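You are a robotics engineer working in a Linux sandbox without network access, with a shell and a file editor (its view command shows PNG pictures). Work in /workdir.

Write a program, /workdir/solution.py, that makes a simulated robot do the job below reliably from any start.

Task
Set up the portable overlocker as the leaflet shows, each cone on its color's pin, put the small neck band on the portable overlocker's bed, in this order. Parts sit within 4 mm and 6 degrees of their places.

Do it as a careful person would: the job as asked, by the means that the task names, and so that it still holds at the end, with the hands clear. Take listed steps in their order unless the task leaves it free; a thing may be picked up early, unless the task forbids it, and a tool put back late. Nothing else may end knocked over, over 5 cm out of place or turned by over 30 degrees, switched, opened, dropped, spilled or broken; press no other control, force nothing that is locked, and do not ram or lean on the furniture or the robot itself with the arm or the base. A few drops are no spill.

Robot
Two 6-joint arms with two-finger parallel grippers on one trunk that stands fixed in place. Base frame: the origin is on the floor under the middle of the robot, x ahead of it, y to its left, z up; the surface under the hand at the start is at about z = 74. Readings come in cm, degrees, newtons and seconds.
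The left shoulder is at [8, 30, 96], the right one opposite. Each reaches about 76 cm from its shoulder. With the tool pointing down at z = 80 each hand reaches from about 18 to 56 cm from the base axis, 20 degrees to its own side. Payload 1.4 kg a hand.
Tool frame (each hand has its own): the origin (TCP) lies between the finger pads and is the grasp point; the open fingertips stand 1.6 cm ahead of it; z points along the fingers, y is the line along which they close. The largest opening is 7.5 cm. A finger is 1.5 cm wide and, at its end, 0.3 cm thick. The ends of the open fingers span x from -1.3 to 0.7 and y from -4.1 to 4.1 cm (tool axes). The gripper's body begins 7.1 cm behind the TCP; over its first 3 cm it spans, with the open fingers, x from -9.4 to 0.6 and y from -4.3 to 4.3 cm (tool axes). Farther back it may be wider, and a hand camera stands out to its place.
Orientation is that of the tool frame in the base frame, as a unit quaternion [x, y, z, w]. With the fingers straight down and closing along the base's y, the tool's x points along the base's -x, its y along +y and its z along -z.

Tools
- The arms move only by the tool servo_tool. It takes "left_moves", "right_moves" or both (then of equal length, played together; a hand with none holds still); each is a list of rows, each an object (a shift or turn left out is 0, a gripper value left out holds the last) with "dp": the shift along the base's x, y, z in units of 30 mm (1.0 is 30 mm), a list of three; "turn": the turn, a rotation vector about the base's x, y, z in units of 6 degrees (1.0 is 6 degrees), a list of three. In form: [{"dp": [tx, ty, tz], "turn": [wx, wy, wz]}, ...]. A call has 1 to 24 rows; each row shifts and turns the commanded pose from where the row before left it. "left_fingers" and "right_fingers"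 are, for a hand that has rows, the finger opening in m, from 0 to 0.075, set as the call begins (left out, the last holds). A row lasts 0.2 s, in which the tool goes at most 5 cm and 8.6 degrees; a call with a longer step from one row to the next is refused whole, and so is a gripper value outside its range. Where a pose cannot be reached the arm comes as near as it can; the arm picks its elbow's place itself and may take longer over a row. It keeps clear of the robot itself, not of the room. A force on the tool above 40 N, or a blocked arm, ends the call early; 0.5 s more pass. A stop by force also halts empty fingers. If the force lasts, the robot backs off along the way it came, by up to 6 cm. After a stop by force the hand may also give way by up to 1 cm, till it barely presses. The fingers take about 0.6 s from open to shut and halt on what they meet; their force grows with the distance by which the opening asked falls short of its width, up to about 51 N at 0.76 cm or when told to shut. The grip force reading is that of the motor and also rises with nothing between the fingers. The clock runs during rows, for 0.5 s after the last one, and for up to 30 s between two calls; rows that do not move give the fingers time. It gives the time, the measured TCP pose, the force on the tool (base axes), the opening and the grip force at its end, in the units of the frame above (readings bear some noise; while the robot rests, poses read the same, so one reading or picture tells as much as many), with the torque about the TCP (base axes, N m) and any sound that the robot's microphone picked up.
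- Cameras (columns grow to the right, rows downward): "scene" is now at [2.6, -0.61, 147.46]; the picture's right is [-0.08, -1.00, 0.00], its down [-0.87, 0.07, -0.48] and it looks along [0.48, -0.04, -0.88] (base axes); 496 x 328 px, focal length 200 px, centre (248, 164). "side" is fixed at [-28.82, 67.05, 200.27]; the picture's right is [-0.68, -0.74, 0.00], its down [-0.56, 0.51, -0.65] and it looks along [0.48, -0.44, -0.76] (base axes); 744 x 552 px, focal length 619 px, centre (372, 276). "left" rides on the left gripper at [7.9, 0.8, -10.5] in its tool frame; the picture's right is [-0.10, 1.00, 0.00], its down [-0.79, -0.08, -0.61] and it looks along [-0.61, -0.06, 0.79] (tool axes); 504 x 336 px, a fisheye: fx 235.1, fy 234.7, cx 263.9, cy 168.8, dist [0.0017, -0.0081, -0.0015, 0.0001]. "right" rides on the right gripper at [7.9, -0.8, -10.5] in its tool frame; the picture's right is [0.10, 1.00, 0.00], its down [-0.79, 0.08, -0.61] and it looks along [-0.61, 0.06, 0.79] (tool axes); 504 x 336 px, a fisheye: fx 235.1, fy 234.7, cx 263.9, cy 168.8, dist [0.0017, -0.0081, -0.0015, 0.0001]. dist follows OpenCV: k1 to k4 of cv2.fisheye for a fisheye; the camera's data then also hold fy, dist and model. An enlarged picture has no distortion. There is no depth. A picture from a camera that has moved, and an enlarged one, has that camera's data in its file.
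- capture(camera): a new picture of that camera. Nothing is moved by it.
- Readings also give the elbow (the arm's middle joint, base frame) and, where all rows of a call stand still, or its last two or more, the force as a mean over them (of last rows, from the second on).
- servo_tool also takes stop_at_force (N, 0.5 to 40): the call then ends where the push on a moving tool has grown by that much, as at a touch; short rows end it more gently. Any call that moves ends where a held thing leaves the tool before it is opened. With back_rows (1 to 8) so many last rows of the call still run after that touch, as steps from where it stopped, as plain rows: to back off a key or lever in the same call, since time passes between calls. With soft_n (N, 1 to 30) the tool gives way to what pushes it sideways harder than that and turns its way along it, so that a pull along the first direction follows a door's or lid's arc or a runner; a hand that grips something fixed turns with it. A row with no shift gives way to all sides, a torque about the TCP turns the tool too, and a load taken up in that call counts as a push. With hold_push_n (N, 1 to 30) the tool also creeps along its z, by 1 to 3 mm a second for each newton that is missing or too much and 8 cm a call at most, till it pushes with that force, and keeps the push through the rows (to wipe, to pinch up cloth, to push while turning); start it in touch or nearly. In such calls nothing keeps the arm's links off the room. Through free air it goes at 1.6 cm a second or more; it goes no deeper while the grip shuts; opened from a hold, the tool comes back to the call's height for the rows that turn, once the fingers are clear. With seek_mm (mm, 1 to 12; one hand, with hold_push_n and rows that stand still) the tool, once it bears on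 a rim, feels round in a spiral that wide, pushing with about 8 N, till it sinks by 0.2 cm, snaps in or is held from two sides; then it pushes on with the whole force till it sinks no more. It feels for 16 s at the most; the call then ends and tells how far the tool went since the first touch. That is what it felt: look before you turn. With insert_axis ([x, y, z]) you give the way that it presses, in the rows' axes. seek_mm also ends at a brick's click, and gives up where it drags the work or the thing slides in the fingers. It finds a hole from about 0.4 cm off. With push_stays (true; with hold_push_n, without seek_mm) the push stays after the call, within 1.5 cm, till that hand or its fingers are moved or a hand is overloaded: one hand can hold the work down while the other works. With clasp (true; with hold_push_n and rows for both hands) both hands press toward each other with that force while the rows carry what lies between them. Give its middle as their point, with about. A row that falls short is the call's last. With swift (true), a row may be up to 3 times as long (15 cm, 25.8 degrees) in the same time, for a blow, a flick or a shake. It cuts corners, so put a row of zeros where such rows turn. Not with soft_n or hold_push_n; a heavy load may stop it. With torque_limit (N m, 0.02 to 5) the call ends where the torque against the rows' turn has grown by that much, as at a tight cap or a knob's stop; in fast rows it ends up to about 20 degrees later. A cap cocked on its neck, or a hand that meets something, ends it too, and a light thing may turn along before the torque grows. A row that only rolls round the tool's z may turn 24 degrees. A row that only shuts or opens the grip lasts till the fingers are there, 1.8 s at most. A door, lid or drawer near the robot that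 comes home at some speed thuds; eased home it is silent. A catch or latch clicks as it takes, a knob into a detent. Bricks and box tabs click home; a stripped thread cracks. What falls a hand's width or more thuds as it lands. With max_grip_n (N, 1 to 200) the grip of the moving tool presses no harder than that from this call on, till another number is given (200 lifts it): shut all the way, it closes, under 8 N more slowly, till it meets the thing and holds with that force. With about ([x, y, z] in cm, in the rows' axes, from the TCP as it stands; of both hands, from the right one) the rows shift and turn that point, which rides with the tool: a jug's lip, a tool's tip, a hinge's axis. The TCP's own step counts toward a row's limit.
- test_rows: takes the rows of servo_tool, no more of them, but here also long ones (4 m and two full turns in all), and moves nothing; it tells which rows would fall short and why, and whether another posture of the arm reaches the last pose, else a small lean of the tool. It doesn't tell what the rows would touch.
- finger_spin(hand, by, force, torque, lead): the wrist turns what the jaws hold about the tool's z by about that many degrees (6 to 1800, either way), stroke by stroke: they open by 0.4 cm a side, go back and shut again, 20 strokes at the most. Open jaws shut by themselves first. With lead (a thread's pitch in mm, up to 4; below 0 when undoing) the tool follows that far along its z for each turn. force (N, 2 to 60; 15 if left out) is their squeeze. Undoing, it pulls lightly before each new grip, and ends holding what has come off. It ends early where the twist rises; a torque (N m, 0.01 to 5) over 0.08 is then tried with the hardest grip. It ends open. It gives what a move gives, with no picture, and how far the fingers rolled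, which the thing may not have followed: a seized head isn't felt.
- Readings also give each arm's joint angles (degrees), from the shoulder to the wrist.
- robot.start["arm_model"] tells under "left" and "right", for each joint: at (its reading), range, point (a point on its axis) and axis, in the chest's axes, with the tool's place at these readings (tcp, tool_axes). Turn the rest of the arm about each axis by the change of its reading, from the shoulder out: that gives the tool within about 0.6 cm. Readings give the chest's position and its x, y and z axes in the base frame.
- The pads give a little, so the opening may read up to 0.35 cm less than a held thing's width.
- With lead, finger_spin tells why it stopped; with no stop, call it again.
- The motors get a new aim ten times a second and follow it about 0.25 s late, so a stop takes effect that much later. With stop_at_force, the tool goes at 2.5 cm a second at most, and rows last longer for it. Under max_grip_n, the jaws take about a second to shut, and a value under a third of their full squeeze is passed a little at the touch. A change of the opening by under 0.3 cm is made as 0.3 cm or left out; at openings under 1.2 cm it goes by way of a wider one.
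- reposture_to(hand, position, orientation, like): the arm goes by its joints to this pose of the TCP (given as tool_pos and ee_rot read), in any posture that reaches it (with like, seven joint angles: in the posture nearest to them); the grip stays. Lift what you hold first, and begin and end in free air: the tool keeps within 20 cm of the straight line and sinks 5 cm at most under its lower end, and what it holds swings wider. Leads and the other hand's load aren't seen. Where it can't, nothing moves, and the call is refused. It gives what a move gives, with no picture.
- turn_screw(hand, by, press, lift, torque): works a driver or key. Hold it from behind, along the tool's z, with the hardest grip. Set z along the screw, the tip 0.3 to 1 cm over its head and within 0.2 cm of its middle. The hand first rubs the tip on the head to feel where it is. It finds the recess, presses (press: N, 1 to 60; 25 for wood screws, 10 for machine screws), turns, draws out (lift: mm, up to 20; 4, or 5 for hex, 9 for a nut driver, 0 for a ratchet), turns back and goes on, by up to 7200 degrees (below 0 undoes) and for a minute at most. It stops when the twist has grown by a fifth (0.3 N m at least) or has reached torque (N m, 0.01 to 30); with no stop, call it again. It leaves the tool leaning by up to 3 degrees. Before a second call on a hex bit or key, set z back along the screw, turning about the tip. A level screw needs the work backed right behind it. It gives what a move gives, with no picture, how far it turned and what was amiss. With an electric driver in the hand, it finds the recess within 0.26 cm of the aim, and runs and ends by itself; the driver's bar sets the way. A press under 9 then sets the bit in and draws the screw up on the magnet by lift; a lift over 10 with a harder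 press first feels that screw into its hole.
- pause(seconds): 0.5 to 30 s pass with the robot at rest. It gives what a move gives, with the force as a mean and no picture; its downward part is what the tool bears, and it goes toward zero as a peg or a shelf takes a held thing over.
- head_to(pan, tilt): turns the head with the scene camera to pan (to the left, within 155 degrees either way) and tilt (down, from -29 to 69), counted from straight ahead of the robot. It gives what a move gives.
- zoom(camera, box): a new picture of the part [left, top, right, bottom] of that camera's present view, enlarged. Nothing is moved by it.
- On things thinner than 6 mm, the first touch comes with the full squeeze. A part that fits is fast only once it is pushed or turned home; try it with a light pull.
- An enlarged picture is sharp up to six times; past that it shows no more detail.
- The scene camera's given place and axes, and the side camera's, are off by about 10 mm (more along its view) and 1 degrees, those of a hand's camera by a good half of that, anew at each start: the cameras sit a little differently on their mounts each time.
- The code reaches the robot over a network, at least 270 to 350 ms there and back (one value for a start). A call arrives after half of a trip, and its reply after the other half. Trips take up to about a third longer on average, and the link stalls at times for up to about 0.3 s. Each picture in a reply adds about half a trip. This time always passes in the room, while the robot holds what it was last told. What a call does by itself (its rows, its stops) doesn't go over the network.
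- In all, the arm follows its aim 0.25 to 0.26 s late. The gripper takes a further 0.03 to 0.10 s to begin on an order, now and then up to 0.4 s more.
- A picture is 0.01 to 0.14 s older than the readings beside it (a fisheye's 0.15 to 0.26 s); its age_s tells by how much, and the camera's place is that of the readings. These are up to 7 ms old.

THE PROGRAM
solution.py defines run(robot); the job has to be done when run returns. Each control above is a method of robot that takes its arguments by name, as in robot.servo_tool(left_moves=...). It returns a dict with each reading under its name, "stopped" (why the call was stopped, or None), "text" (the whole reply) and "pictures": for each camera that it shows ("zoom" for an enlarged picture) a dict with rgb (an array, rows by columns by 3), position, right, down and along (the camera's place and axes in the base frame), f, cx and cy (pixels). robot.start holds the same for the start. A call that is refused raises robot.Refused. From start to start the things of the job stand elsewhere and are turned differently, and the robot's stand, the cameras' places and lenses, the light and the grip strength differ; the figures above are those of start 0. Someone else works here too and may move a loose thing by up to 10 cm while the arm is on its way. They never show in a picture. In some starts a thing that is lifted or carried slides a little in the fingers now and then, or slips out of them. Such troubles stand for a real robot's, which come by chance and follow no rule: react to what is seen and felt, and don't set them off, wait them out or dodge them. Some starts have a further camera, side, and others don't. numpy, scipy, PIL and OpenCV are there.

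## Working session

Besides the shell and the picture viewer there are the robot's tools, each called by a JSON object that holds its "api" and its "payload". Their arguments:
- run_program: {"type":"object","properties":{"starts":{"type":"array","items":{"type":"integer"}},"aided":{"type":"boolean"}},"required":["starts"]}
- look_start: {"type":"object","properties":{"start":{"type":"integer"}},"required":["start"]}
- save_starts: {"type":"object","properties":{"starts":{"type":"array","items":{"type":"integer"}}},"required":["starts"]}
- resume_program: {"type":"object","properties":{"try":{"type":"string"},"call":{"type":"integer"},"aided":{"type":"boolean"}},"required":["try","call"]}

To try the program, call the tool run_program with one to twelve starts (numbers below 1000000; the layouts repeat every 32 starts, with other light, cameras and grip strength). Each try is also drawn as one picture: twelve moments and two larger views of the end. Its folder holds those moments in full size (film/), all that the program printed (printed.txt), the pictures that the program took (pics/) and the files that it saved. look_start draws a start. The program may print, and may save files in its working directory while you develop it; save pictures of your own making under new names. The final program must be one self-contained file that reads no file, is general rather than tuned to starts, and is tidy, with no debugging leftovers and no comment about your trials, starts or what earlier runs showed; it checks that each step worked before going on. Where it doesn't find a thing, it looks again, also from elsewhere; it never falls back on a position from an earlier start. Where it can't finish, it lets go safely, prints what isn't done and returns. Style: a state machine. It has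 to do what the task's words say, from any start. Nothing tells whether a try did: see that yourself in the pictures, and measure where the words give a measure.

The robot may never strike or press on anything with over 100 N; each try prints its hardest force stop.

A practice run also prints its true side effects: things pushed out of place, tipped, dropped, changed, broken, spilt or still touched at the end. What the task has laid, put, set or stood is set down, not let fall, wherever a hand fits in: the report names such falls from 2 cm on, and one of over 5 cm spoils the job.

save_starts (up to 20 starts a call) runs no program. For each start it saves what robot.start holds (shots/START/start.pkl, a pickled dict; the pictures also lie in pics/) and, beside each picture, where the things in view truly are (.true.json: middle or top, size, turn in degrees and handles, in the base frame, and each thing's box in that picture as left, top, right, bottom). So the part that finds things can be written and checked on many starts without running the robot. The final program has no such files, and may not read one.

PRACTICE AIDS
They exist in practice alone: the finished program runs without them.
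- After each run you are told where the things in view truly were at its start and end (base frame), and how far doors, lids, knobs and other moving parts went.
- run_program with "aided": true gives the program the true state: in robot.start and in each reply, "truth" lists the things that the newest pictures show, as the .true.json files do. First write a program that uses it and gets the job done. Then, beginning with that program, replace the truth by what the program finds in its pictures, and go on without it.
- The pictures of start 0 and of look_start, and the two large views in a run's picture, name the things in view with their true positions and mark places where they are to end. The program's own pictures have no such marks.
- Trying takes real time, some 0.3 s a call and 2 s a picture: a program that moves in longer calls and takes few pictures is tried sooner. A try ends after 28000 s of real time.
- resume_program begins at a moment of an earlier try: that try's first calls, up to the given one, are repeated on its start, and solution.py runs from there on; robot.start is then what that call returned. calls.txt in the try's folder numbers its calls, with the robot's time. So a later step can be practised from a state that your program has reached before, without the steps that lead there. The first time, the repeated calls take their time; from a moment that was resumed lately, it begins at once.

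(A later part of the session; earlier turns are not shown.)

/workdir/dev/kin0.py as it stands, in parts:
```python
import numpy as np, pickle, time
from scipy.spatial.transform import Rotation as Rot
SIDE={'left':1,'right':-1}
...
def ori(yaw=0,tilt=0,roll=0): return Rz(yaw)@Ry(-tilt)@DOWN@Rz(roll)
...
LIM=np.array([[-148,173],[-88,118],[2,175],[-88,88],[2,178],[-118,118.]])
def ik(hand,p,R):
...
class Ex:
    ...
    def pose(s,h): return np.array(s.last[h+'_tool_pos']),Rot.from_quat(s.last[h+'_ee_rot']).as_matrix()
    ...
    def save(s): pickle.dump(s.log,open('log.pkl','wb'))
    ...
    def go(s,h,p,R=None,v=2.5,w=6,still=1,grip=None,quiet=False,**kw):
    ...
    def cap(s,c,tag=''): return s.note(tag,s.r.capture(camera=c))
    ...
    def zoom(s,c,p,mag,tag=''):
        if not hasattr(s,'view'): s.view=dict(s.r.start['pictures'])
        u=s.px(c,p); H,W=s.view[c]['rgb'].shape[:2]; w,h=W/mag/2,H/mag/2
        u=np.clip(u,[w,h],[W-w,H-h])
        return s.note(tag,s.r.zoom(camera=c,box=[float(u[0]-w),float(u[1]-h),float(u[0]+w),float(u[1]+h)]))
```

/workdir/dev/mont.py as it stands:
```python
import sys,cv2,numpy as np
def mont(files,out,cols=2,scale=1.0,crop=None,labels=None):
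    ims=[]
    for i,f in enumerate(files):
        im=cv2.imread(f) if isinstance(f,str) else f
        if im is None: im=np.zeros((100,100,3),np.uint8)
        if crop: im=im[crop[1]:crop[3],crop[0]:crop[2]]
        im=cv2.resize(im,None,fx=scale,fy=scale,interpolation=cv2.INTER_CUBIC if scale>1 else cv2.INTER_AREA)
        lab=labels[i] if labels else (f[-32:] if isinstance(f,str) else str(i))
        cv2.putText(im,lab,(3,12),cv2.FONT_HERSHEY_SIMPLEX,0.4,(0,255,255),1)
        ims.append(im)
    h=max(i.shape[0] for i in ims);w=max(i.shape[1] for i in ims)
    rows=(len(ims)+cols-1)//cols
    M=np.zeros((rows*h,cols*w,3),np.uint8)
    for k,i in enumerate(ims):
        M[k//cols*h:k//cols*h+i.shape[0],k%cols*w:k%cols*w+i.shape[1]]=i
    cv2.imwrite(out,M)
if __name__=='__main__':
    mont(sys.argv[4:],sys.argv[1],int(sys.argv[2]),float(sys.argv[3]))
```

```bash
cd /workdir; mkdir -p src; cat > src/a_math.py <<'E'
import cv2
import numpy as np
from scipy.spatial.transform import Rotation

X, Y, Z = np.eye(3)


# --------------------------------------------------------------------------- poses (cm, degrees)

def unit(v):
    v = np.asarray(v, float)
    return v / np.maximum(np.linalg.norm(v, axis=-1, keepdims=True), 1e-9)


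def norm(v):
    return float(np.linalg.norm(v))


def wrap(angle, period=360.0):
    return (angle + period / 2) % period - period / 2


def spin(vector):
    """Rotation matrix of a rotation vector in degrees."""
    return cv2.Rodrigues(np.radians(np.asarray(vector, float)))[0]


def spin_of(matrix):
    return np.degrees(Rotation.from_matrix(matrix).as_rotvec())


def spin_onto(a, b):
    """The shortest rotation that takes direction a to direction b."""
    a, b = unit(a), unit(b)
    axis = np.cross(a, b)
    return spin(unit(axis) * np.degrees(np.arctan2(norm(axis), a @ b)))


def angle_between(a, b):
    return float(np.degrees(np.arccos(np.clip(unit(a) @ unit(b), -1, 1))))


def heading(v):
    return float(np.degrees(np.arctan2(v[1], v[0])))


class Pose:
    """A rigid transform: p is its origin, the columns of R are its axes."""

    def __init__(self, p=(0, 0, 0), R=None):
        self.p = np.array(p, float)
        self.R = np.eye(3) if R is None else np.array(R, float)

    def __matmul__(self, other):
        return Pose(self.p + self.R @ other.p, self.R @ other.R)

    def __call__(self, points):
        return np.asarray(points, float) @ self.R.T + self.p

    def local(self, points):
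        return (np.asarray(points, float) - self.p) @ self.R

    def inv(self):
        return Pose(-self.R.T @ self.p, self.R.T)

    def shifted(self, by):
        return Pose(self.p + by, self.R)

    def moved(self, twist, pivot=None):
        """Shifted by twist[:3] and turned by twist[3:] about the pivot, both in outer axes."""
        pivot = self.p if pivot is None else pivot
        turn = spin(twist[3:])
        return Pose(pivot + turn @ (self.p - pivot) + twist[:3], turn @ self.R)

    def twist_to(self, other):
        return np.r_[other.p - self.p, spin_of(other.R @ self.R.T)]

    @property
    def yaw(self):
        return heading(self.R[:, 0])

    @property
    def tilt(self):
        return angle_between(self.R[:, 2], Z)


def upright(p, yaw=0.0):
    return Pose(p, spin(Z * yaw))
E
cat > src/b_shapes.py <<'E'


# --------------------------------------------------------------------------- shapes

class Shape:
    """A solid with a distance function and the outline that it shows to an eye.

    An outline has one row per sample: point, tangent, outward normal and weight.
    """

    def __init__(self, colour, weight, solid=True):
        self.colour, self.weight, self.solid = colour, weight, solid


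def outline_rows(points, tangents, normals, weights):
    rows = np.empty((len(points), 10))
    rows[:, 0:3], rows[:, 3:6], rows[:, 6:9], rows[:, 9] = points, tangents, normals, weights
    return rows


def midpoints(count):
    return (np.arange(count) + 0.5) / count


class Box(Shape):
    """A box with rounded edges; its inner edges count with the weight crease."""

    def __init__(self, xs, ys, zs, radius=0.0, colour=None, weight=1.0, crease=0.0, foot=0.3, step=0.7):
        super().__init__(colour, weight)
        self.low, self.high = np.sort(np.array([xs, ys, zs], float), axis=1).T
        self.centre, self.radius, self.crease = (self.low + self.high) / 2, radius, crease
        self.core = np.maximum((self.high - self.low) / 2 - radius, 0)
        rows = []
        for a, b, c in ((0, 1, 2), (1, 2, 0), (2, 0, 1)):
            for sb, sc in ((1, 1), (1, -1), (-1, 1), (-1, -1)):
                along, u, v = np.eye(3)[a], sb * np.eye(3)[b], sc * np.eye(3)[c]
                count = max(int(round(2 * self.core[a] / step)), 1)
                spine = self.centre + (u + v) * self.core + np.outer(2 * midpoints(count) - 1, along * self.core)
                share = foot if (u + v)[2] < 0 else 1.0
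                rows.append(np.c_[spine, np.tile(np.r_[along, u, v, share], (count, 1))])
        self.edges = np.vstack(rows)

    def distance(self, points):
        d = np.abs(points - self.centre) - self.core
        out = np.maximum(d, 0)
        inner = np.minimum(np.maximum(np.maximum(d[:, 0], d[:, 1]), d[:, 2]), 0)
        return np.sqrt(np.einsum('ij,ij->i', out, out)) + inner - self.radius

    def outline(self, eye):
        spine, along, u, v, share = np.split(self.edges, [3, 6, 9, 12], axis=1)
        a, b = ((eye - spine) * u).sum(1), ((eye - spine) * v).sum(1)
        front_a, front_b = a > self.radius, b > self.radius
        graze = np.arccos(np.clip(self.radius / np.maximum(np.hypot(a, b), 1e-6), 0, 1))
        angle = np.arctan2(b, a) + np.where(front_a, graze, -graze)
        angle = np.where(front_a != front_b, angle, np.pi / 4)
        normals = np.cos(angle)[:, None] * u + np.sin(angle)[:, None] * v
        weights = np.where(front_a != front_b, 1.0, np.where(front_a, -self.crease, 0.0))
        return outline_rows(spine + self.radius * normals, along, normals, weights * share[:, 0] * self.weight)


class Lathe(Shape):
    """An upright body of revolution; profile is (radius, height) from the foot up."""

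    def __init__(self, x, y, profile, colour=None, weight=1.0, crease=0.0, foot=1.0, step=0.5):
        super().__init__(colour, weight)
        self.axis, self.crease, self.foot, self.step = np.array([x, y, 0.0]), crease, foot, step
        self.profile = np.array(profile, float)
        slope = np.diff(self.profile, axis=0)
        self.normals = np.vstack([[0, -1], unit(slope[:, ::-1] * [1, -1]), [0, 1]])
        reach = self.profile[:, 0].max()
        self.low = self.axis + [-reach, -reach, self.profile[0, 1]]
        self.high = self.axis + [reach, reach, self.profile[-1, 1]]

    def distance(self, points):
        r, z = np.hypot(points[:, 0] - self.axis[0], points[:, 1] - self.axis[1]), points[:, 2]
        side = r - np.interp(z, self.profile[:, 1], self.profile[:, 0])
        ends = np.maximum(self.low[2] - z, z - self.high[2])
        return np.hypot(np.maximum(side, 0), np.maximum(ends, 0)) + np.minimum(np.maximum(side, ends), 0)

    def outline(self, eye):
        eye = eye - self.axis
        rows = []
        for k, (r, z) in enumerate(self.profile):
            angle = 2 * np.pi * midpoints(max(int(round(2 * np.pi * r / self.step)), 10))
            radial = np.c_[np.cos(angle), np.sin(angle), 0 * angle]
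            points = r * radial + z * Z
            below, above = (n[0] * radial + n[1] * Z for n in self.normals[k:k + 2])
            sees_below, sees_above = ((eye - points) * below).sum(1) > 0, ((eye - points) * above).sum(1) > 0
            bend = np.linalg.det(self.normals[k:k + 2])
            weights = np.where(sees_below != sees_above, float(bend > 0), -self.crease * sees_below * (bend > 0.7))
            rows.append(outline_rows(points, np.cross(Z, radial), unit(below + above),
                                     weights * (self.foot if k == 0 else 1.0)))
        for start, end, (nr, nz) in zip(self.profile, self.profile[1:], self.normals[1:]):
            if nr < 0.3:
                continue
            r, z = (start + np.outer(midpoints(max(int(round(norm(end - start) / self.step)), 1)), end - start)).T
            cosine = (nr * r[0] + nz * (z[0] - eye[2])) / (nr * max(np.hypot(eye[0], eye[1]), 1e-6))
            for sign in (1, -1):
                angle = np.arctan2(eye[1], eye[0]) + sign * np.arccos(np.clip(cosine, -1, 1))
                radial = np.array([np.cos(angle), np.sin(angle), 0])
                rows.append(outline_rows(np.outer(r, radial) + np.outer(z, Z), nr * Z - nz * radial,
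                                         nr * radial + nz * Z, float(abs(cosine) < 1)))
        rows = np.vstack(rows)
        rows[:, :3] += self.axis
        rows[:, 9] *= self.weight
        return rows


class Patch(Shape):
    """A level painted area or opening, seen from the side that facing tells; corners run anticlockwise."""

    def __init__(self, corners, z, colour, weight=1.0, step=0.6, facing=1):
        super().__init__(colour, weight, solid=False)
        corners = np.c_[np.array(corners, float), np.full(len(corners), z)]
        rows = []
        for a, b in zip(corners, np.roll(corners, -1, axis=0)):
            points = a + np.outer(midpoints(max(int(round(norm(b - a) / step)), 1)), b - a)
            rows.append(outline_rows(points, unit(b - a), np.cross(unit(b - a), Z), weight))
        self.rows, self.z, self.facing = np.vstack(rows), z, facing

    def outline(self, eye):
        rows = self.rows.copy()
        rows[:, 9] *= self.facing * unit(eye - rows[:, :3])[:, 2] > 0.12
        return rows


def disc(x, y, z, radius, colour, weight=1.0, count=32, facing=1):
    angle = 2 * np.pi * midpoints(count)
    reach = radius / np.cos(np.pi / count)
    return Patch(np.c_[x + reach * np.cos(angle), y + reach * np.sin(angle)], z, colour, weight, 99, facing)


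def rectangle(xs, ys, z, colour, weight=1.0, step=0.6, inset=0.0):
    patch = Patch([(xs[0], ys[0]), (xs[1], ys[0]), (xs[1], ys[1]), (xs[0], ys[1])], z, colour, weight, step)
    room = np.minimum(patch.rows[:, :2] - [xs[0], ys[0]], [xs[1], ys[1]] - patch.rows[:, :2]).max(1)
    patch.rows = patch.rows[room >= inset]
    return patch


class Hull(Shape):
    """The convex hull of some corners."""

    def __init__(self, corners, colour=None, weight=0.0):
        super().__init__(colour, weight)
        self.corners = np.array(corners, float)
        self.planes = np.unique(ConvexHull(self.corners).equations.round(5), axis=0)
        self.low, self.high = self.corners.min(0), self.corners.max(0)

    def distance(self, points):
        return (points @ self.planes[:, :3].T + self.planes[:, 3]).max(1)


class Body:
    """Shapes that move together."""

    def __init__(self, name, shapes, pose=None):
        self.name, self.shapes, self.pose = name, shapes, pose or Pose()
        self.solids = [s for s in shapes if s.solid]

    def at(self, pose):
        return Body(self.name, self.shapes, pose)

    def distance(self, points, far=1e3):
        """Distance of each point from the body; values over far are cut off there."""
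        local = self.pose.local(points)
        best = np.full(len(local), float(far))
        low, high = local.min(0) - far, local.max(0) + far
        for shape in self.solids:
            if (shape.low < high).all() and (shape.high > low).all():
                np.minimum(best, shape.distance(local), out=best)
        return best

    def hides(self, points, eye, slack=0.03):
        """Which of the points lie behind the body or in it, seen from the eye."""
        points, eye = self.pose.local(points), self.pose.local(eye)
        lengths = np.linalg.norm(eye - points, axis=1)
        rays = (eye - points) / lengths[:, None]
        inverse = 1 / np.where(np.abs(rays) < 1e-9, 1e-9, rays)
        hidden = np.zeros(len(points), bool)
        for shape in self.solids:
            a, b = (shape.low - points) * inverse, (shape.high - points) * inverse
            enter, leave = np.maximum(np.minimum(a, b).max(1), 0), np.minimum(np.maximum(a, b).min(1), lengths)
            test = np.flatnonzero((enter < leave) & ~hidden)
            if len(test):
                depth = enter[test, None] + (leave - enter)[test, None] * midpoints(12)
                probes = points[test, None] + depth[..., None] * rays[test, None]
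                hidden[test] = shape.distance(probes.reshape(-1, 3)).reshape(len(test), -1).min(1) < -slack
        return hidden

    def outline(self, eye):
        """Outline rows in the outer frame, and the colour within each."""
        local = self.pose.local(eye)
        drawn = [s for s in self.shapes if s.weight]
        parts = [s.outline(local) for s in drawn]
        colours = np.repeat([COLOUR_NAMES.index(s.colour) for s in drawn], [len(p) for p in parts])
        rows = np.vstack(parts)
        rows[:, :9] = (rows[:, :9].reshape(-1, 3) @ self.pose.R.T).reshape(-1, 9)
        rows[:, :3] += self.pose.p
        return rows, colours
E
sed -i 's/^from scipy.spatial.transform import Rotation/from scipy.spatial import ConvexHull\nfrom scipy.spatial.transform import Rotation/' src/a_math.py
cat > dev/view0.py <<'E'
exec(open('/workdir/src/a_math.py').read()); exec(open('/workdir/src/b_shapes.py').read())
import pickle,sys
sys.path.insert(0,'/workdir/dev')
from mont import mont
np.set_printoptions(suppress=True,precision=2,linewidth=160)
COLOUR_NAMES=['blue','green','red','yellow','teal','white','grey','dark','metal','wood']
class Picture:
    def __init__(s,d,pose=None):
        s.rgb=np.asarray(d['rgb']); s.f=np.array([d['f'],d.get('fy',d['f'])]); s.c=np.array([d['cx'],d['cy']])-.5
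        s.dist=d.get('dist'); u,_,vt=np.linalg.svd(np.array([d['right'],d['down'],d['along']]).T)
        s.given=Pose(d['position'],u@vt); s.pose=pose or s.given
        s.img=cv2.GaussianBlur(s.rgb.astype(np.float32),(0,0),.6)
    def project(s,P):
        c=s.pose.local(P)
        if s.dist is None: return c[...,:2]/np.maximum(c[...,2:],.5)*s.f+s.c
        r=np.maximum(np.hypot(c[...,0],c[...,1]),1e-9); th=np.arctan2(r,c[...,2]); t2=th*th
        k=s.dist; td=th*(1+t2*(k[0]+t2*(k[1]+t2*(k[2]+t2*k[3]))))
        return c[...,:2]*(td/r)[...,None]*s.f+s.c
    def rays(s,uv):
        m=(np.asarray(uv,float)-s.c)/s.f
        if s.dist is None: d=np.concatenate([m,np.ones(m.shape[:-1]+(1,))],-1)
        else:
            td=np.maximum(np.linalg.norm(m,axis=-1,keepdims=True),1e-9); th=td.copy(); k=s.dist
            for _ in range(5):
                t2=th*th; th=td/(1+t2*(k[0]+t2*(k[1]+t2*(k[2]+t2*k[3]))))
            d=np.concatenate([m/td*np.sin(th),np.cos(th)],-1)
        return unit(d)@s.pose.R.T
    def inside(s,uv,m=3):
        h,w=s.rgb.shape[:2]; ok=(uv[:,0]>m)&(uv[:,0]<w-1-m)&(uv[:,1]>m)&(uv[:,1]<h-1-m)
        if s.dist is not None: ok&=np.linalg.norm(uv-s.c,axis=1)<250
        return ok
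    def sample(s,uv,img=None):
        uv=uv.astype(np.float32); return cv2.remap(s.img if img is None else img,uv[...,0],uv[...,1],cv2.INTER_LINEAR,borderMode=cv2.BORDER_REPLICATE)
def visible(pic,body,others=()):
    rows,col=body.outline(pic.pose.p); uv=pic.project(rows[:,:3])
    ok=(rows[:,9]!=0)&pic.inside(uv); i=np.flatnonzero(ok)
    for b in (body,)+tuple(others):
        if len(i): i=i[~b.hides(rows[i,:3]+.04*rows[i,6:9],pic.pose.p)]
    return rows,col,i
def draw(pic,bodies,scale=2,others=(),gamma=1):
    im=cv2.resize((255*(pic.rgb[...,::-1]/255.)**gamma).astype(np.uint8),None,fx=scale,fy=scale,interpolation=cv2.INTER_CUBIC)
    for b in bodies:
        rows,col,i=visible(pic,b,tuple(o for o in bodies if o is not b)+tuple(others))
        for u,w in zip(pic.project(rows[i,:3]),rows[i,9]):
            cv2.circle(im,tuple(np.round(((u+.5)*scale-.5)*8).astype(int)),9,(255,0,255) if w>0 else (255,255,0),-1,cv2.LINE_AA,3)
    return im
def normals2d(pic,rows):
    P=rows[:,:3]; m=unit(np.cross(rows[:,3:6],P-pic.pose.p)); m*=np.where((m*rows[:,6:9]).sum(1)<0,-1,1)[:,None]
    uv=pic.project(P); t=unit(pic.project(P+.01*rows[:,3:6])-uv); n=t[:,::-1]*[1,-1]
    k=((pic.project(P+.01*m)-uv)*n).sum(1)/.01
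    return uv,n*np.sign(k)[:,None],m*np.abs(k)[:,None]
def match(pic,rows,L):
    uv,n,a=normals2d(pic,rows); s=np.arange(-L-1,L+1.01,.5); t=n[:,::-1]*[1,-1]
    prof=sum(pic.sample(uv[:,None]+s[None,:,None]*n[:,None]+o*t[:,None]) for o in(-1,0,1))/3
    g=np.linalg.norm(prof[:,2:]-prof[:,:-2],axis=2); s=s[1:-1]
    pk=(g[:,1:-1]>=g[:,2:])&(g[:,1:-1]>g[:,:-2])
    sc=pk*np.minimum(g[:,1:-1],40)*np.exp(-.5*(s[1:-1]/L*1.2)**2); j=sc.argmax(1)+1; r=np.arange(len(j))
    a0,b0,c0=g[r,j-1],g[r,j],g[r,j+1]; off=s[j]+.25*(a0-c0)/np.minimum(a0-2*b0+c0,-1e-6)
    ok=(sc.max(1)>5)
    return uv+off[:,None]*n,n,ok*np.minimum(b0/25,1)
E
cat > dev/mach0.py <<'E'
exec(open('/workdir/dev/view0.py').read())
M0=dict(px0=26.7,px1=58.5,py0=9.1,py1=17.7,pz=77.5,pr=.4,ypin=13.6,x1=55,x2=48,x3=37.6,x4=30.6,rd=3.2,rp=.28,zp=85,xs=42.8,hs=1.05,zs=80.6,hh=.55,
 tx0=26.5,tx1=58.5,ty0=-13.3,ty1=9.1,tz=76.2,tr=.4,bx0=32.3,bx1=43.5,by0=-13,by1=6.8,br=.4,mx0=43.6,mx1=58.4,my0=-2.2,my1=8.8,mz=85,mr=2.,
 cx0=43.6,cx1=58.4,cy0=-13,cy1=-2,cz=89,cr=1.,ax0=46,ax1=58.4,ay0=-9,ay1=-1.8,az=99.5,ar=1.2,hx0=38.5,hx1=46.3,hy0=-9,hy1=-1.8,hz0=90.5,hz1=99.5,hr=.8,
 yx0=46.4,yx1=58.3,yy0=-18.7,yy1=-13.2,yz=76,yr=.15,yw=.3,sx=29.45,sy0=-9.2,sy1=2.8,sr=.28,sz=77.8,nx0=38.4,nx1=42.1,ny0=-10.2,ny1=-2.7)
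def machine(m,counts=None):
    g=type('o',(),m); S=[]
    S+=[Box((g.px0,g.px1),(g.py0,g.py1),(74,g.pz),g.pr,'white'),Box((g.tx0,g.tx1),(g.ty0,g.ty1),(74,g.tz),g.tr,'teal'),
        Box((g.bx0,g.bx1),(g.by0,g.by1),(g.tz,83.5),g.br,'white',crease=.3),
        Box((g.mx0-g.mr*.0,g.mx1),(g.my0,g.my1),(g.tz,g.mz),g.mr,'white',.3),Box((g.cx0,g.cx1),(g.cy0,g.cy1),(g.tz,g.cz),g.cr,'white',.3),
        Box((g.ax0,g.ax1),(g.ay0,g.ay1),(88,g.az),g.ar,'white'),Box((g.hx0,g.hx1),(g.hy0,g.hy1),(g.hz0,g.hz1),g.hr,'teal',foot=1),
        Box((g.yx0,g.yx1),(g.yy0,g.yy1),(74,g.yz),g.yr,'teal'),Box((g.xs-g.hs,g.xs+g.hs),(g.ypin-g.hs,g.ypin+g.hs),(g.pz,g.zs),0,'grey',step=.4,foot=1),
        rectangle((g.xs-g.hh,g.xs+g.hh),(g.ypin-g.hh,g.ypin+g.hh),g.zs,'dark',step=.35),rectangle((g.nx0,g.nx1),(g.ny0,g.ny1),83.5,'metal',.3)]
    for x,c in zip((g.x1,g.x2,g.x3,g.x4),COLOUR_NAMES):
        S+=[disc(x,g.ypin,g.pz,g.rd,c),Lathe(x,g.ypin,[(g.rp,g.pz),(g.rp,g.zp-.2),(g.rp-.15,g.zp)],c,foot=0,step=.8)]
    for y in(g.sy0,g.sy1): S+=[Lathe(g.sx,y,[(g.sr,g.tz),(g.sr,g.sz)],'metal',.5,foot=0)]
    return Body('machine',S)
L=pickle.load(open('/workdir/runs/004_start0/log.pkl','rb'))
pic=lambda i:Picture(list(L[i]['pictures'].values())[0])
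SC=np.array([0.08,1.42,-0.04,-0.07,-0.97,-0.5]); SD=np.array([-1.78,.37,.56,-.45,-.85,.27])
if __name__=='__main__':
    b=machine(M0); ims=[]
    for i in(8,20):
        p=pic(i); p.pose=p.given.moved(SC if i<19 else SD); ims.append(draw(p,[b],2 if i<19 else 1.3))
    mont(ims,'tmp/m1.png',2)
E
python3 dev/mach0.py
```

```text
(no output)
```

View /workdir/tmp/m1.png

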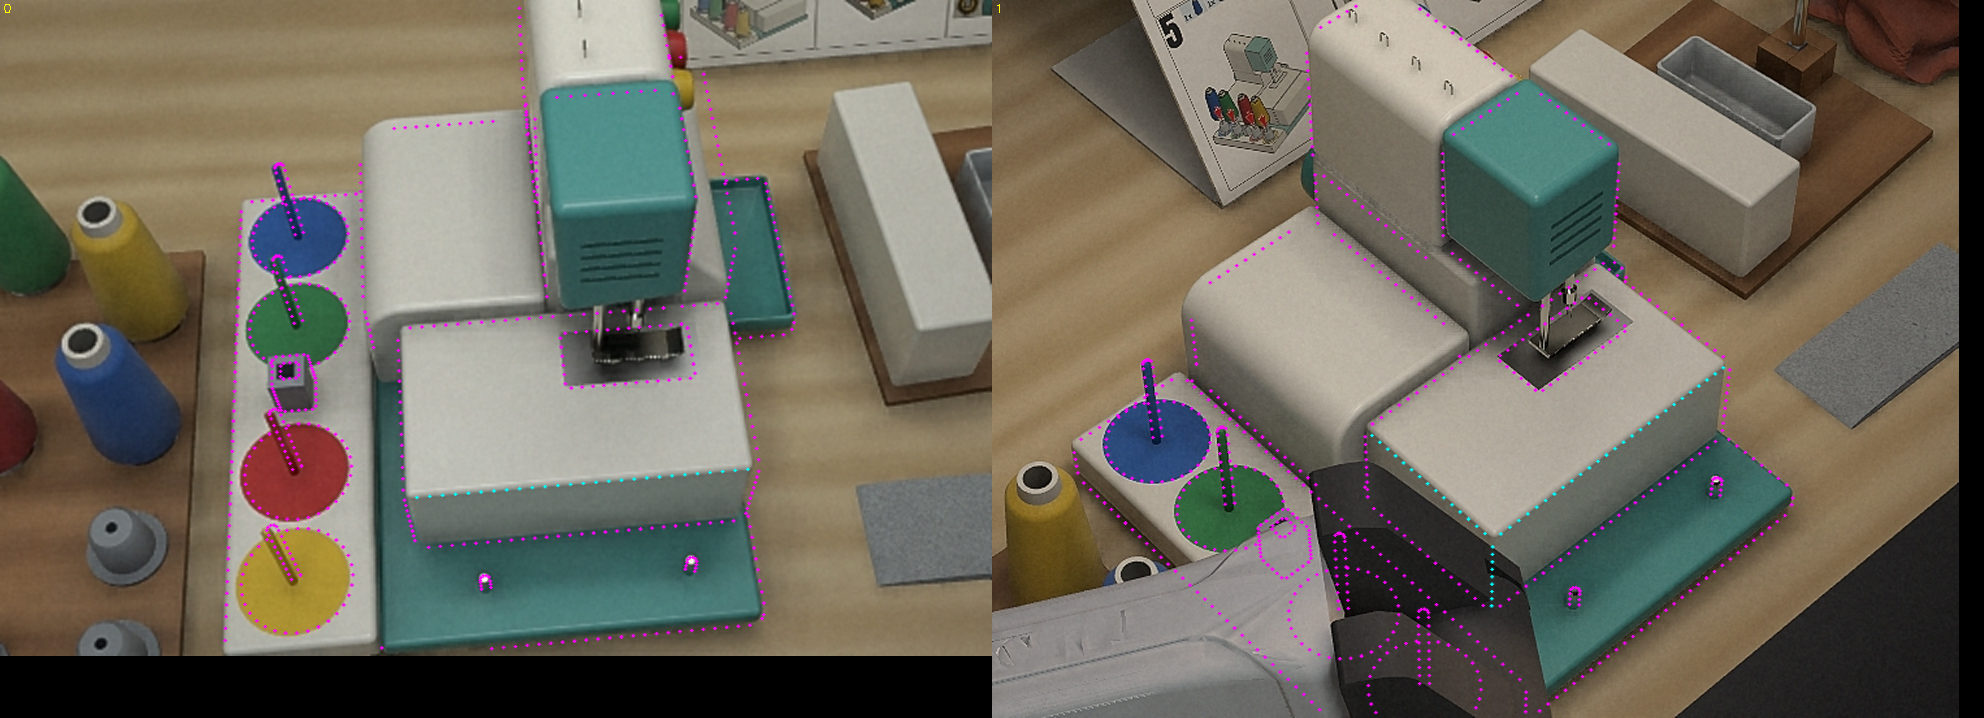

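```bash
cd /workdir; cat > dev/x2.py <<'E'
def run(robot):
    e=Ex(robot); rng=np.random.default_rng(1)
    bed=[t for t in robot.start['truth'] if 'top' in t][0]['top']; off=np.array([bed[0]-31.7,bed[1]+3.3,0])
    def ok(h,p,R):
        q=ik(h,p,R)
        if q is None or (q<LIM[:,0]+5).any() or (q>LIM[:,1]-5).any(): return False
        cam=p+R@[7.9,0,-10.5]
        return cam[0]>17 or abs(abs(cam[1])-30)>14 and cam[0]>13
    try:
        p=e.cmd['left'][0]; e.go('left',[p[0]-2,p[1],100],quiet=True); e.go('left',[20,50,100],ori(50,0),quiet=True)
        p=e.cmd['right'][0]; e.go('right',[p[0]*.7,p[1]*.85,95],quiet=True); e.go('right',[15,-50,100],ori(-60,0),quiet=True)
        e.cap('scene','scene')
        for n,p,m in [('machine',[41,0,84],3),('near',[33,8,76],6),('far',[50,8,76],6),('tray',[42,-12,78],5),('ext',[51,-33,78],4.5),('hold',[31,31,76],5),('cones',[53,28,80],4.5),('band',[31,-29,74],6)]:
            e.zoom('scene',np.array(p)+off,m,'scene_'+n)
        for h in SIDE:
            s=SIDE[h]
            e.go(h,[30,26*s,100],ori(-10*s,0),quiet=True)
            for g in(7.5,4,1,7.5):
                e.go(h,e.cmd[h][0],grip=g,still=4,quiet=True); e.cap(h,'fing')
            n=0
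            while n<14:
                if h=='left': p=rng.uniform([24,10,94],[50,26,101])+off; R=ori(rng.uniform(-75,15),rng.uniform(0,45),rng.uniform(-20,20))
                else: p=rng.uniform([22,-28,92],[31,-6,100])+off; R=ori(rng.uniform(0,80),rng.uniform(0,40),rng.uniform(-20,20))
                cam=p+R@[7.9,0,-10.5]; al=R@[-.61,0,.79]; v=np.array([36,12 if s>0 else -5,78])+off-cam
                if not ok(h,p,R) or al@v/np.linalg.norm(v)<.75 or (R@[.79,0,.61])@v<0: continue
                n+=1; e.go(h,p,R,still=2,quiet=True); e.cap(h,'view')
            if h=='left' and robot.start['left_tool_pos'][0]==39.69:
                e.go(h,[30,24,104],ori(-20,20)); e.go(h,[33,10,114],ori(-70,85))
                for r in(-100,-50,0,45):
                    e.go(h,[33,10,114],ori(-70,85,r),still=2); e.zoom('scene',[31,17,114],3.6,'grip')
                e.go(h,[33,10,114],grip=0,still=4); e.zoom('scene',[31,17,114],3.6,'grip')
                e.go(h,[33,10,114],ori(-70,85,-50),still=2); e.zoom('scene',[31,17,114],3.6,'grip')
                e.go(h,[33,10,114],ori(-70,85),grip=7.5); e.go(h,[30,24,104],ori(-20,20))
            e.go(h,[26,28*s,100],ori(0,0),quiet=True)
            e.go(h,[17,50*s,100],ori(55*s,0),quiet=True)
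    finally: e.save()
E
cat dev/kin0.py dev/x2.py > solution.py
```

```text
(no output)
```

{"api": "run_program", "payload": {"starts": [0,3,8,9,10,13], "aided": true}}

```text
start 0: the program ran to its end; ended at 177 s after 107 calls; force stops 0; side effects: none; picture: runs/005_start0/film.png
truly, at the start (base frame, cm): cone holder middle [27.5, 32.8, 76.5], turned 90.0 degrees; thread cone middle [51.5, 24.0, 80.4], turned 90.0 degrees; cone holder middle [27.5, 24.2, 76.5], turned 90.0 degrees; thread cone middle [42.5, 33.0, 80.4], turned 90.0 degrees; cone holder middle [25.2, 41.8, 75.7], turned 60.0 degrees; thread cone middle [56.0, 32.2, 80.4], turned -167.0 degrees; cone holder middle [34.5, 24.2, 76.5], turned 90.0 degrees; thread cone middle [42.5, 24.0, 80.4], turned 90.0 degrees; thread tree middle [52.1, -41.1, 89.0], turned 4.0 degrees; bed extension middle [51.0, -26.2, 78.4], turned -86.0 degrees; trim catcher middle [51.6, -34.4, 76.8], turned 4.0 degrees; small neck band middle [31.5, -29.3, 74.2], its own corners [[28.0, -37.2, 74.1], [34.6, -37.3, 74.1], [34.9, -37.2, 74.2], [28.3, -37.2, 74.3]], 55% lying open; portable overlocker's bed top [31.7, -3.3, 83.5], turned 0.0 degrees; cone board middle [40.0, 28.5, 75.1], turned -90.0 degrees; fittings board middle [51.5, -33.4, 76.0], turned -86.0 degrees; grey cardigan middle [54.5, 50.9, 76.8], its own corners (two of the hem, then the upper outer ends) [[55.3, 58.3, 74.3], [61.5, 43.0, 74.3], [54.4, 45.4, 74.5], [48.8, 51.1, 74.2]], the middle of its top edge [60.3, 53.6, 74.2], 16% lying open
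truly, at the end (base frame, cm): cone holder middle [27.5, 32.8, 76.5], turned 90.0 degrees; thread cone middle [51.5, 24.0, 80.4], turned 90.0 degrees; cone holder middle [27.5, 24.2, 76.5], turned 90.0 degrees; thread cone middle [42.5, 33.0, 80.4], turned 90.0 degrees; cone holder middle [25.2, 41.8, 75.7], turned 60.0 degrees; thread cone middle [56.0, 32.2, 80.4], turned -167.0 degrees; cone holder middle [34.5, 24.2, 76.5], turned 90.0 degrees; thread cone middle [42.5, 24.0, 80.4], turned 90.0 degrees; thread tree middle [52.1, -41.1, 89.0], turned 4.0 degrees; bed extension middle [51.0, -26.2, 78.4], turned -86.0 degrees; trim catcher middle [51.6, -34.4, 76.8], turned 4.0 degrees; small neck band middle [31.5, -29.3, 74.2], its own corners [[28.0, -37.2, 74.1], [34.6, -37.3, 74.1], [34.9, -37.2, 74.2], [28.3, -37.2, 74.3]], 55% lying open; portable overlocker's bed top [31.7, -3.3, 83.5], turned 0.0 degrees; cone board middle [40.0, 28.5, 75.1], turned -90.0 degrees; orange shorts middle [52.5, -54.5, 78.2], its own corners (two of the hem, then the upper outer ends) [[47.7, -51.7, 74.1], [51.1, -60.1, 74.1], [56.3, -56.9, 74.4], [56.2, -52.0, 74.1]], the middle of its top edge [59.9, -52.5, 74.2], 19% lying open; grey cardigan middle [54.5, 50.9, 76.8], its own corners (two of the hem, then the upper outer ends) [[55.3, 58.3, 74.3], [61.5, 43.0, 74.3], [54.4, 45.4, 74.5], [48.8, 51.1, 74.2]], the middle of its top edge [60.3, 53.6, 74.2], 16% lying open
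left t 73.4 cmd [ 30  24 104] err [0.   0.09 0.09] [-0.1 -0.2  0.5] F [-1.5, -0.9, -2.2] open 7.49 0.0 []
left t 77.3 cmd [ 33  10 114] err [-0.07  0.11 -0.06] [-0.1  0.2  0.4] F [0.3, 0.0, 2.2] open 7.49 0.0 []
left t 81.9 cmd [ 33  10 114] err [-0.11  0.09 -0.01] [-0.1  0.5  0. ] F [3.4, -1.1, 2.1] open 7.49 0.0 []
left t 85.4 cmd [ 33  10 114] err [-0.12  0.08 -0.07] [-0.2  0.5 -0.1] F [-0.1, -0.1, -2.2] open 7.49 0.1 []
left t 88.9 cmd [ 33  10 114] err [-0.23  0.02  0.1 ] [-0.3  0.6  0.1] F [0.6, 0.5, 0.0] open 7.49 0.0 []
left t 92.2 cmd [ 33  10 114] err [-0.26  0.04  0.12] [-0.3  0.5 -0.2] F [-0.7, 0.7, 0.8] open 7.49 0.1 []
left t 95.1 cmd [ 33  10 114] err [-0.21  0.05  0.07] [-0.4  0.4 -0. ] F [-0.5, 0.4, -0.1] open 0.0 35.1 []
left t 100.0 cmd [ 33  10 114] err [-0.19  0.01  0.  ] [0.  0.2 0.3] F [0.2, -0.9, 1.3] open 0.0 35.4 []
left t 103.3 cmd [ 33  10 114] err [-0.21  0.03  0.04] [-0.2  0.7 -0.1] F [-1.3, 1.5, -0.1] open 7.5 0.0 []
left t 107.2 cmd [ 30  24 104] err [-0.07 -0.01  0.2 ] [-0.3 -0.2  0.1] F [-2.1, -0.9, -2.0] open 7.5 0.0 []

start 3: the program ran to its end; ended at 149 s after 91 calls; force stops 0; side effects: none; picture: runs/005_start3/film.png
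truly, at the start (base frame, cm): cone holder middle [32.5, 27.8, 76.5], turned 90.0 degrees; thread cone middle [56.5, 19.0, 80.4], turned 90.0 degrees; cone holder middle [32.5, 19.2, 76.5], turned 90.0 degrees; thread cone middle [47.5, 28.0, 80.4], turned 90.0 degrees; cone holder middle [30.5, 36.6, 75.7], turned 58.0 degrees; thread cone middle [64.8, 18.4, 79.6], turned 161.0 degrees; cone holder middle [39.5, 19.2, 76.5], turned 90.0 degrees; thread cone middle [47.5, 19.0, 80.4], turned 90.0 degrees; thread tree middle [58.9, -46.6, 89.0], turned 9.0 degrees; bed extension middle [56.5, -31.9, 78.4], turned -81.0 degrees; trim catcher middle [57.8, -40.0, 76.8], turned 9.0 degrees; small neck band middle [36.5, -34.3, 74.2], its own corners [[33.0, -42.2, 74.1], [39.6, -42.3, 74.1], [39.9, -42.2, 74.2], [33.3, -42.2, 74.3]], 55% lying open; portable overlocker's bed top [36.7, -8.3, 83.5], turned 0.0 degrees; cone board middle [45.0, 23.5, 75.1], turned -90.0 degrees; fittings board middle [57.7, -39.0, 76.0], turned -81.0 degrees; grey cardigan middle [59.5, 45.9, 76.8], its own corners (two of the hem, then the upper outer ends) [[60.3, 53.3, 74.3], [66.5, 38.0, 74.3], [59.4, 40.4, 74.5], [53.8, 46.1, 74.2]], the middle of its top edge [65.3, 48.6, 74.2], 16% lying open
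truly, at the end (base frame, cm): cone holder middle [32.5, 27.8, 76.5], turned 90.0 degrees; thread cone middle [56.5, 19.0, 80.4], turned 90.0 degrees; cone holder middle [32.5, 19.2, 76.5], turned 90.0 degrees; thread cone middle [47.5, 28.0, 80.4], turned 90.0 degrees; cone holder middle [30.5, 36.6, 75.7], turned 58.0 degrees; thread cone middle [64.8, 18.4, 79.6], turned 161.0 degrees; cone holder middle [39.5, 19.2, 76.5], turned 90.0 degrees; thread cone middle [47.5, 19.0, 80.4], turned 90.0 degrees; thread tree middle [58.9, -46.6, 89.0], turned 9.0 degrees; bed extension middle [56.5, -31.9, 78.4], turned -81.0 degrees; trim catcher middle [57.8, -40.0, 76.8], turned 9.0 degrees; small neck band middle [36.5, -34.3, 74.2], its own corners [[33.0, -42.2, 74.1], [39.6, -42.3, 74.1], [39.9, -42.2, 74.2], [33.3, -42.2, 74.3]], 55% lying open; portable overlocker's bed top [36.7, -8.3, 83.5], turned 0.0 degrees

start 8: the program ran to its end; ended at 147 s after 91 calls; force stops 0; side effects: none; picture: runs/005_start8/film.png
truly, at the start (base frame, cm): cone holder middle [32.5, 37.8, 76.5], turned 90.0 degrees; thread cone middle [55.4, 29.7, 80.4], turned -79.0 degrees; cone holder middle [32.5, 29.2, 76.5], turned 90.0 degrees; thread cone middle [47.5, 38.0, 80.4], turned 90.0 degrees; cone holder middle [39.5, 37.8, 76.5], turned 90.0 degrees; thread cone middle [56.5, 38.0, 80.4], turned 90.0 degrees; cone holder middle [39.5, 29.2, 76.5], turned 90.0 degrees; thread cone middle [47.5, 29.0, 80.4], turned 90.0 degrees; thread tree middle [56.0, -34.7, 89.0], turned 0.0 degrees; bed extension middle [56.0, -19.8, 78.4], turned -90.0 degrees; trim catcher middle [56.0, -28.0, 76.8], turned 0.0 degrees; small neck band middle [36.5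, -24.3, 74.2], its own corners [[33.0, -32.2, 74.1], [39.6, -32.3, 74.1], [39.9, -32.2, 74.2], [33.3, -32.2, 74.3]], 55% lying open; portable overlocker's bed top [36.7, 1.7, 83.5], turned 0.0 degrees; fittings board middle [56.0, -27.0, 76.0], turned -90.0 degrees; orange shorts middle [57.5, -49.5, 78.2], its own corners (two of the hem, then the upper outer ends) [[52.7, -46.7, 74.1], [56.1, -55.1, 74.1], [61.3, -51.9, 74.4], [61.2, -47.0, 74.1]], the middle of its top edge [64.9, -47.5, 74.2], 19% lying open; cone board middle [45.0, 33.5, 75.1], turned -90.0 degrees
truly, at the end (base frame, cm): cone holder middle [32.5, 37.8, 76.5], turned 90.0 degrees; thread cone middle [55.4, 29.7, 80.4], turned -79.0 degrees; cone holder middle [32.5, 29.2, 76.5], turned 90.0 degrees; thread cone middle [47.5, 38.0, 80.4], turned 90.0 degrees; cone holder middle [39.5, 37.8, 76.5], turned 90.0 degrees; thread cone middle [56.5, 38.0, 80.4], turned 90.0 degrees; cone holder middle [39.5, 29.2, 76.5], turned 90.0 degrees; thread cone middle [47.5, 29.0, 80.4], turned 90.0 degrees; thread tree middle [56.0, -34.7, 89.0], turned 0.0 degrees; bed extension middle [56.0, -19.8, 78.4], turned -90.0 degrees; trim catcher middle [56.0, -28.0, 76.8], turned 0.0 degrees; small neck band middle [36.5, -24.3, 74.2], its own corners [[33.0, -32.2, 74.1], [39.6, -32.3, 74.1], [39.9, -32.2, 74.2], [33.3, -32.2, 74.3]], 55% lying open; portable overlocker's bed top [36.7, 1.7, 83.5], turned 0.0 degrees; cone board middle [45.0, 33.5, 75.1], turned -90.0 degrees

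start 9: the program ran to its end; ended at 150 s after 91 calls; force stops 0; side effects: none; picture: runs/005_start9/film.png
truly, at the start (base frame, cm): cone holder middle [22.5, 37.8, 76.5], turned 90.0 degrees; thread cone middle [57.1, 36.5, 79.6], turned -113.0 degrees; cone holder middle [22.5, 29.2, 76.5], turned 90.0 degrees; thread cone middle [37.5, 38.0, 80.4], turned 90.0 degrees; cone holder middle [27.2, 46.3, 75.7], turned 73.0 degrees; thread cone middle [46.5, 38.0, 80.4], turned 90.0 degrees; cone holder middle [29.5, 29.2, 76.5], turned 90.0 degrees; thread cone middle [37.5, 29.0, 80.4], turned 90.0 degrees; thread tree middle [48.6, -37.2, 89.0], turned 2.0 degrees; bed extension middle [48.0, -22.3, 78.4], turned -88.0 degrees; trim catcher middle [48.3, -30.5, 76.8], turned 2.0 degrees; small neck band middle [26.5, -24.3, 74.2], its own corners [[23.0, -32.2, 74.1], [29.6, -32.3, 74.1], [29.9, -32.2, 74.2], [23.3, -32.2, 74.3]], 55% lying open; portable overlocker's bed top [26.7, 1.7, 83.5], turned 0.0 degrees; cone board middle [35.0, 33.5, 75.1], turned -90.0 degrees; fittings board middle [48.3, -29.5, 76.0], turned -88.0 degrees; orange shorts middle [47.5, -49.5, 78.2], its own corners (two of the hem, then the upper outer ends) [[42.7, -46.7, 74.1], [46.1, -55.1, 74.1], [51.3, -51.9, 74.4], [51.2, -47.0, 74.1]], the middle of its top edge [54.9, -47.5, 74.2], 19% lying open
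truly, at the end (base frame, cm): cone holder middle [22.5, 37.8, 76.5], turned 90.0 degrees; thread cone middle [57.1, 36.5, 79.6], turned -113.0 degrees; cone holder middle [22.5, 29.2, 76.5], turned 90.0 degrees; thread cone middle [37.5, 38.0, 80.4], turned 90.0 degrees; cone holder middle [27.2, 46.3, 75.7], turned 73.0 degrees; thread cone middle [46.5, 38.0, 80.4], turned 90.0 degrees; cone holder middle [29.5, 29.2, 76.5], turned 90.0 degrees; thread cone middle [37.5, 29.0, 80.4], turned 90.0 degrees; thread tree middle [48.6, -37.2, 89.0], turned 2.0 degrees; bed extension middle [48.0, -22.3, 78.4], turned -88.0 degrees; trim catcher middle [48.3, -30.5, 76.8], turned 2.0 degrees; small neck band middle [26.5, -24.3, 74.2], its own corners [[23.0, -32.2, 74.1], [29.6, -32.3, 74.1], [29.9, -32.2, 74.2], [23.3, -32.2, 74.3]], 55% lying open; portable overlocker's bed top [26.7, 1.7, 83.5], turned 0.0 degrees; cone board middle [35.0, 33.5, 75.1], turned -90.0 degrees; orange shorts middle [47.5, -49.5, 78.2], its own corners (two of the hem, then the upper outer ends) [[42.7, -46.7, 74.1], [46.1, -55.1, 74.1], [51.3, -51.9, 74.4], [51.2, -47.0, 74.1]], the middle of its top edge [54.9, -47.5, 74.2], 19% lying open; grey cardigan middle [49.5, 55.9, 76.8], its own corners (two of the hem, then the upper outer ends) [[50.3, 63.3, 74.3], [56.5, 48.0, 74.3], [49.4, 50.4, 74.5], [43.8, 56.1, 74.2]], the middle of its top edge [55.3, 58.6, 74.2], 16% lying open

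start 10: the program ran to its end; ended at 141 s after 91 calls; force stops 0; side effects: none; picture: runs/005_start10/film.png
truly, at the start (base frame, cm): cone holder middle [32.5, 27.8, 76.5], turned 90.0 degrees; thread cone middle [66.7, 22.1, 79.6], turned 160.0 degrees; cone holder middle [32.5, 19.2, 76.5], turned 90.0 degrees; thread cone middle [47.5, 28.0, 80.4], turned 90.0 degrees; cone holder middle [35.0, 36.8, 75.7], turned 87.0 degrees; thread cone middle [55.0, 18.3, 80.4], turned -24.0 degrees; cone holder middle [39.5, 19.2, 76.5], turned 90.0 degrees; thread cone middle [46.9, 20.1, 80.4], turned 179.0 degrees; thread tree middle [55.5, -46.8, 89.0], turned 1.0 degrees; bed extension middle [55.2, -31.8, 78.4], turned -89.0 degrees; trim catcher middle [55.4, -40.0, 76.8], turned 1.0 degrees; small neck band middle [36.5, -34.3, 74.2], its own corners [[33.0, -42.2, 74.1], [39.6, -42.3, 74.1], [39.9, -42.2, 74.2], [33.3, -42.2, 74.3]], 55% lying open; portable overlocker's bed top [36.7, -8.3, 83.5], turned 0.0 degrees; cone board middle [45.0, 23.5, 75.1], turned -90.0 degrees; grey cardigan middle [59.5, 45.9, 76.8], its own corners (two of the hem, then the upper outer ends) [[60.3, 53.3, 74.3], [66.5, 38.0, 74.3], [59.4, 40.4, 74.5], [53.8, 46.1, 74.2]], the middle of its top edge [65.3, 48.6, 74.2], 16% lying open; orange shorts middle [57.5, -59.5, 78.2], its own corners (two of the hem, then the upper outer ends) [[52.7, -56.7, 74.1], [56.1, -65.1, 74.1], [61.3, -61.9, 74.4], [61.2, -57.0, 74.1]], the middle of its top edge [64.9, -57.5, 74.2], 19% lying open
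truly, at the end (base frame, cm): cone holder middle [32.5, 27.8, 76.5], turned 90.0 degrees; thread cone middle [66.7, 22.1, 79.6], turned 160.0 degrees; cone holder middle [32.5, 19.2, 76.5], turned 90.0 degrees; thread cone middle [47.5, 28.0, 80.4], turned 90.0 degrees; cone holder middle [35.0, 36.8, 75.7], turned 87.0 degrees; thread cone middle [55.0, 18.3, 80.4], turned -24.0 degrees; cone holder middle [39.5, 19.2, 76.5], turned 90.0 degrees; thread cone middle [46.9, 20.1, 80.4], turned 179.0 degrees; thread tree middle [55.5, -46.8, 89.0], turned 1.0 degrees; bed extension middle [55.2, -31.8, 78.4], turned -89.0 degrees; trim catcher middle [55.4, -40.0, 76.8], turned 1.0 degrees; small neck band middle [36.5, -34.3, 74.2], its own corners [[33.0, -42.2, 74.1], [39.6, -42.3, 74.1], [39.9, -42.2, 74.2], [33.3, -42.2, 74.3]], 55% lying open; portable overlocker's bed top [36.7, -8.3, 83.5], turned 0.0 degrees

start 13: the program ran to its end; ended at 144 s after 91 calls; force stops 0; side effects: none; picture: runs/005_start13/film.png
truly, at the start (base frame, cm): cone holder middle [27.5, 32.8, 76.5], turned 90.0 degrees; thread cone middle [61.5, 28.6, 79.6], turned -153.0 degrees; cone holder middle [27.5, 24.2, 76.5], turned 90.0 degrees; thread cone middle [42.5, 33.0, 80.4], turned 90.0 degrees; cone holder middle [35.1, 37.0, 76.3], turned -147.0 degrees; thread cone middle [52.5, 28.7, 80.4], turned -84.0 degrees; cone holder middle [34.5, 24.2, 76.5], turned 90.0 degrees; thread cone middle [42.5, 24.0, 80.4], turned 90.0 degrees; thread tree middle [51.8, -41.9, 89.0], turned 7.0 degrees; bed extension middle [50.0, -27.1, 78.4], turned -83.0 degrees; trim catcher middle [51.0, -35.2, 76.8], turned 7.0 degrees; small neck band middle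 [31.5, -29.3, 74.2], its own corners [[28.0, -37.2, 74.1], [34.6, -37.3, 74.1], [34.9, -37.2, 74.2], [28.3, -37.2, 74.3]], 55% lying open; portable overlocker's bed top [31.7, -3.3, 83.5], turned 0.0 degrees; cone board middle [40.0, 28.5, 75.1], turned -90.0 degrees; fittings board middle [50.9, -34.2, 76.0], turned -83.0 degrees; grey cardigan middle [54.5, 50.9, 76.8], its own corners (two of the hem, then the upper outer ends) [[55.3, 58.3, 74.3], [61.5, 43.0, 74.3], [54.4, 45.4, 74.5], [48.8, 51.1, 74.2]], the middle of its top edge [60.3, 53.6, 74.2], 16% lying open
truly, at the end (base frame, cm): cone holder middle [27.5, 32.8, 76.5], turned 90.0 degrees; thread cone middle [61.5, 28.6, 79.6], turned -153.0 degrees; cone holder middle [27.5, 24.2, 76.5], turned 90.0 degrees; thread cone middle [42.5, 33.0, 80.4], turned 90.0 degrees; cone holder middle [35.1, 37.0, 76.3], turned -147.0 degrees; thread cone middle [52.5, 28.7, 80.4], turned -84.0 degrees; cone holder middle [34.5, 24.2, 76.5], turned 90.0 degrees; thread cone middle [42.5, 24.0, 80.4], turned 90.0 degrees; thread tree middle [51.8, -41.9, 89.0], turned 7.0 degrees; bed extension middle [50.0, -27.1, 78.4], turned -83.0 degrees; trim catcher middle [51.0, -35.2, 76.8], turned 7.0 degrees; small neck band middle [31.5, -29.3, 74.2], its own corners [[28.0, -37.2, 74.1], [34.6, -37.3, 74.1], [34.9, -37.2, 74.2], [28.3, -37.2, 74.3]], 55% lying open; portable overlocker's bed top [31.7, -3.3, 83.5], turned 0.0 degrees; cone board middle [40.0, 28.5, 75.1], turned -90.0 degrees; orange shorts middle [52.5, -54.5, 78.2], its own corners (two of the hem, then the upper outer ends) [[47.7, -51.7, 74.1], [51.1, -60.1, 74.1], [56.3, -56.9, 74.4], [56.2, -52.0, 74.1]], the middle of its top edge [59.9, -52.5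, 74.2], 19% lying open; grey cardigan middle [54.5, 50.9, 76.8], its own corners (two of the hem, then the upper outer ends) [[55.3, 58.3, 74.3], [61.5, 43.0, 74.3], [54.4, 45.4, 74.5], [48.8, 51.1, 74.2]], the middle of its top edge [60.3, 53.6, 74.2], 16% lying open
```

```bash
cd /workdir; ls runs
```

```text
001_start0
004_start0
005_start0
005_start10
005_start13
005_start3
005_start8
005_start9
```

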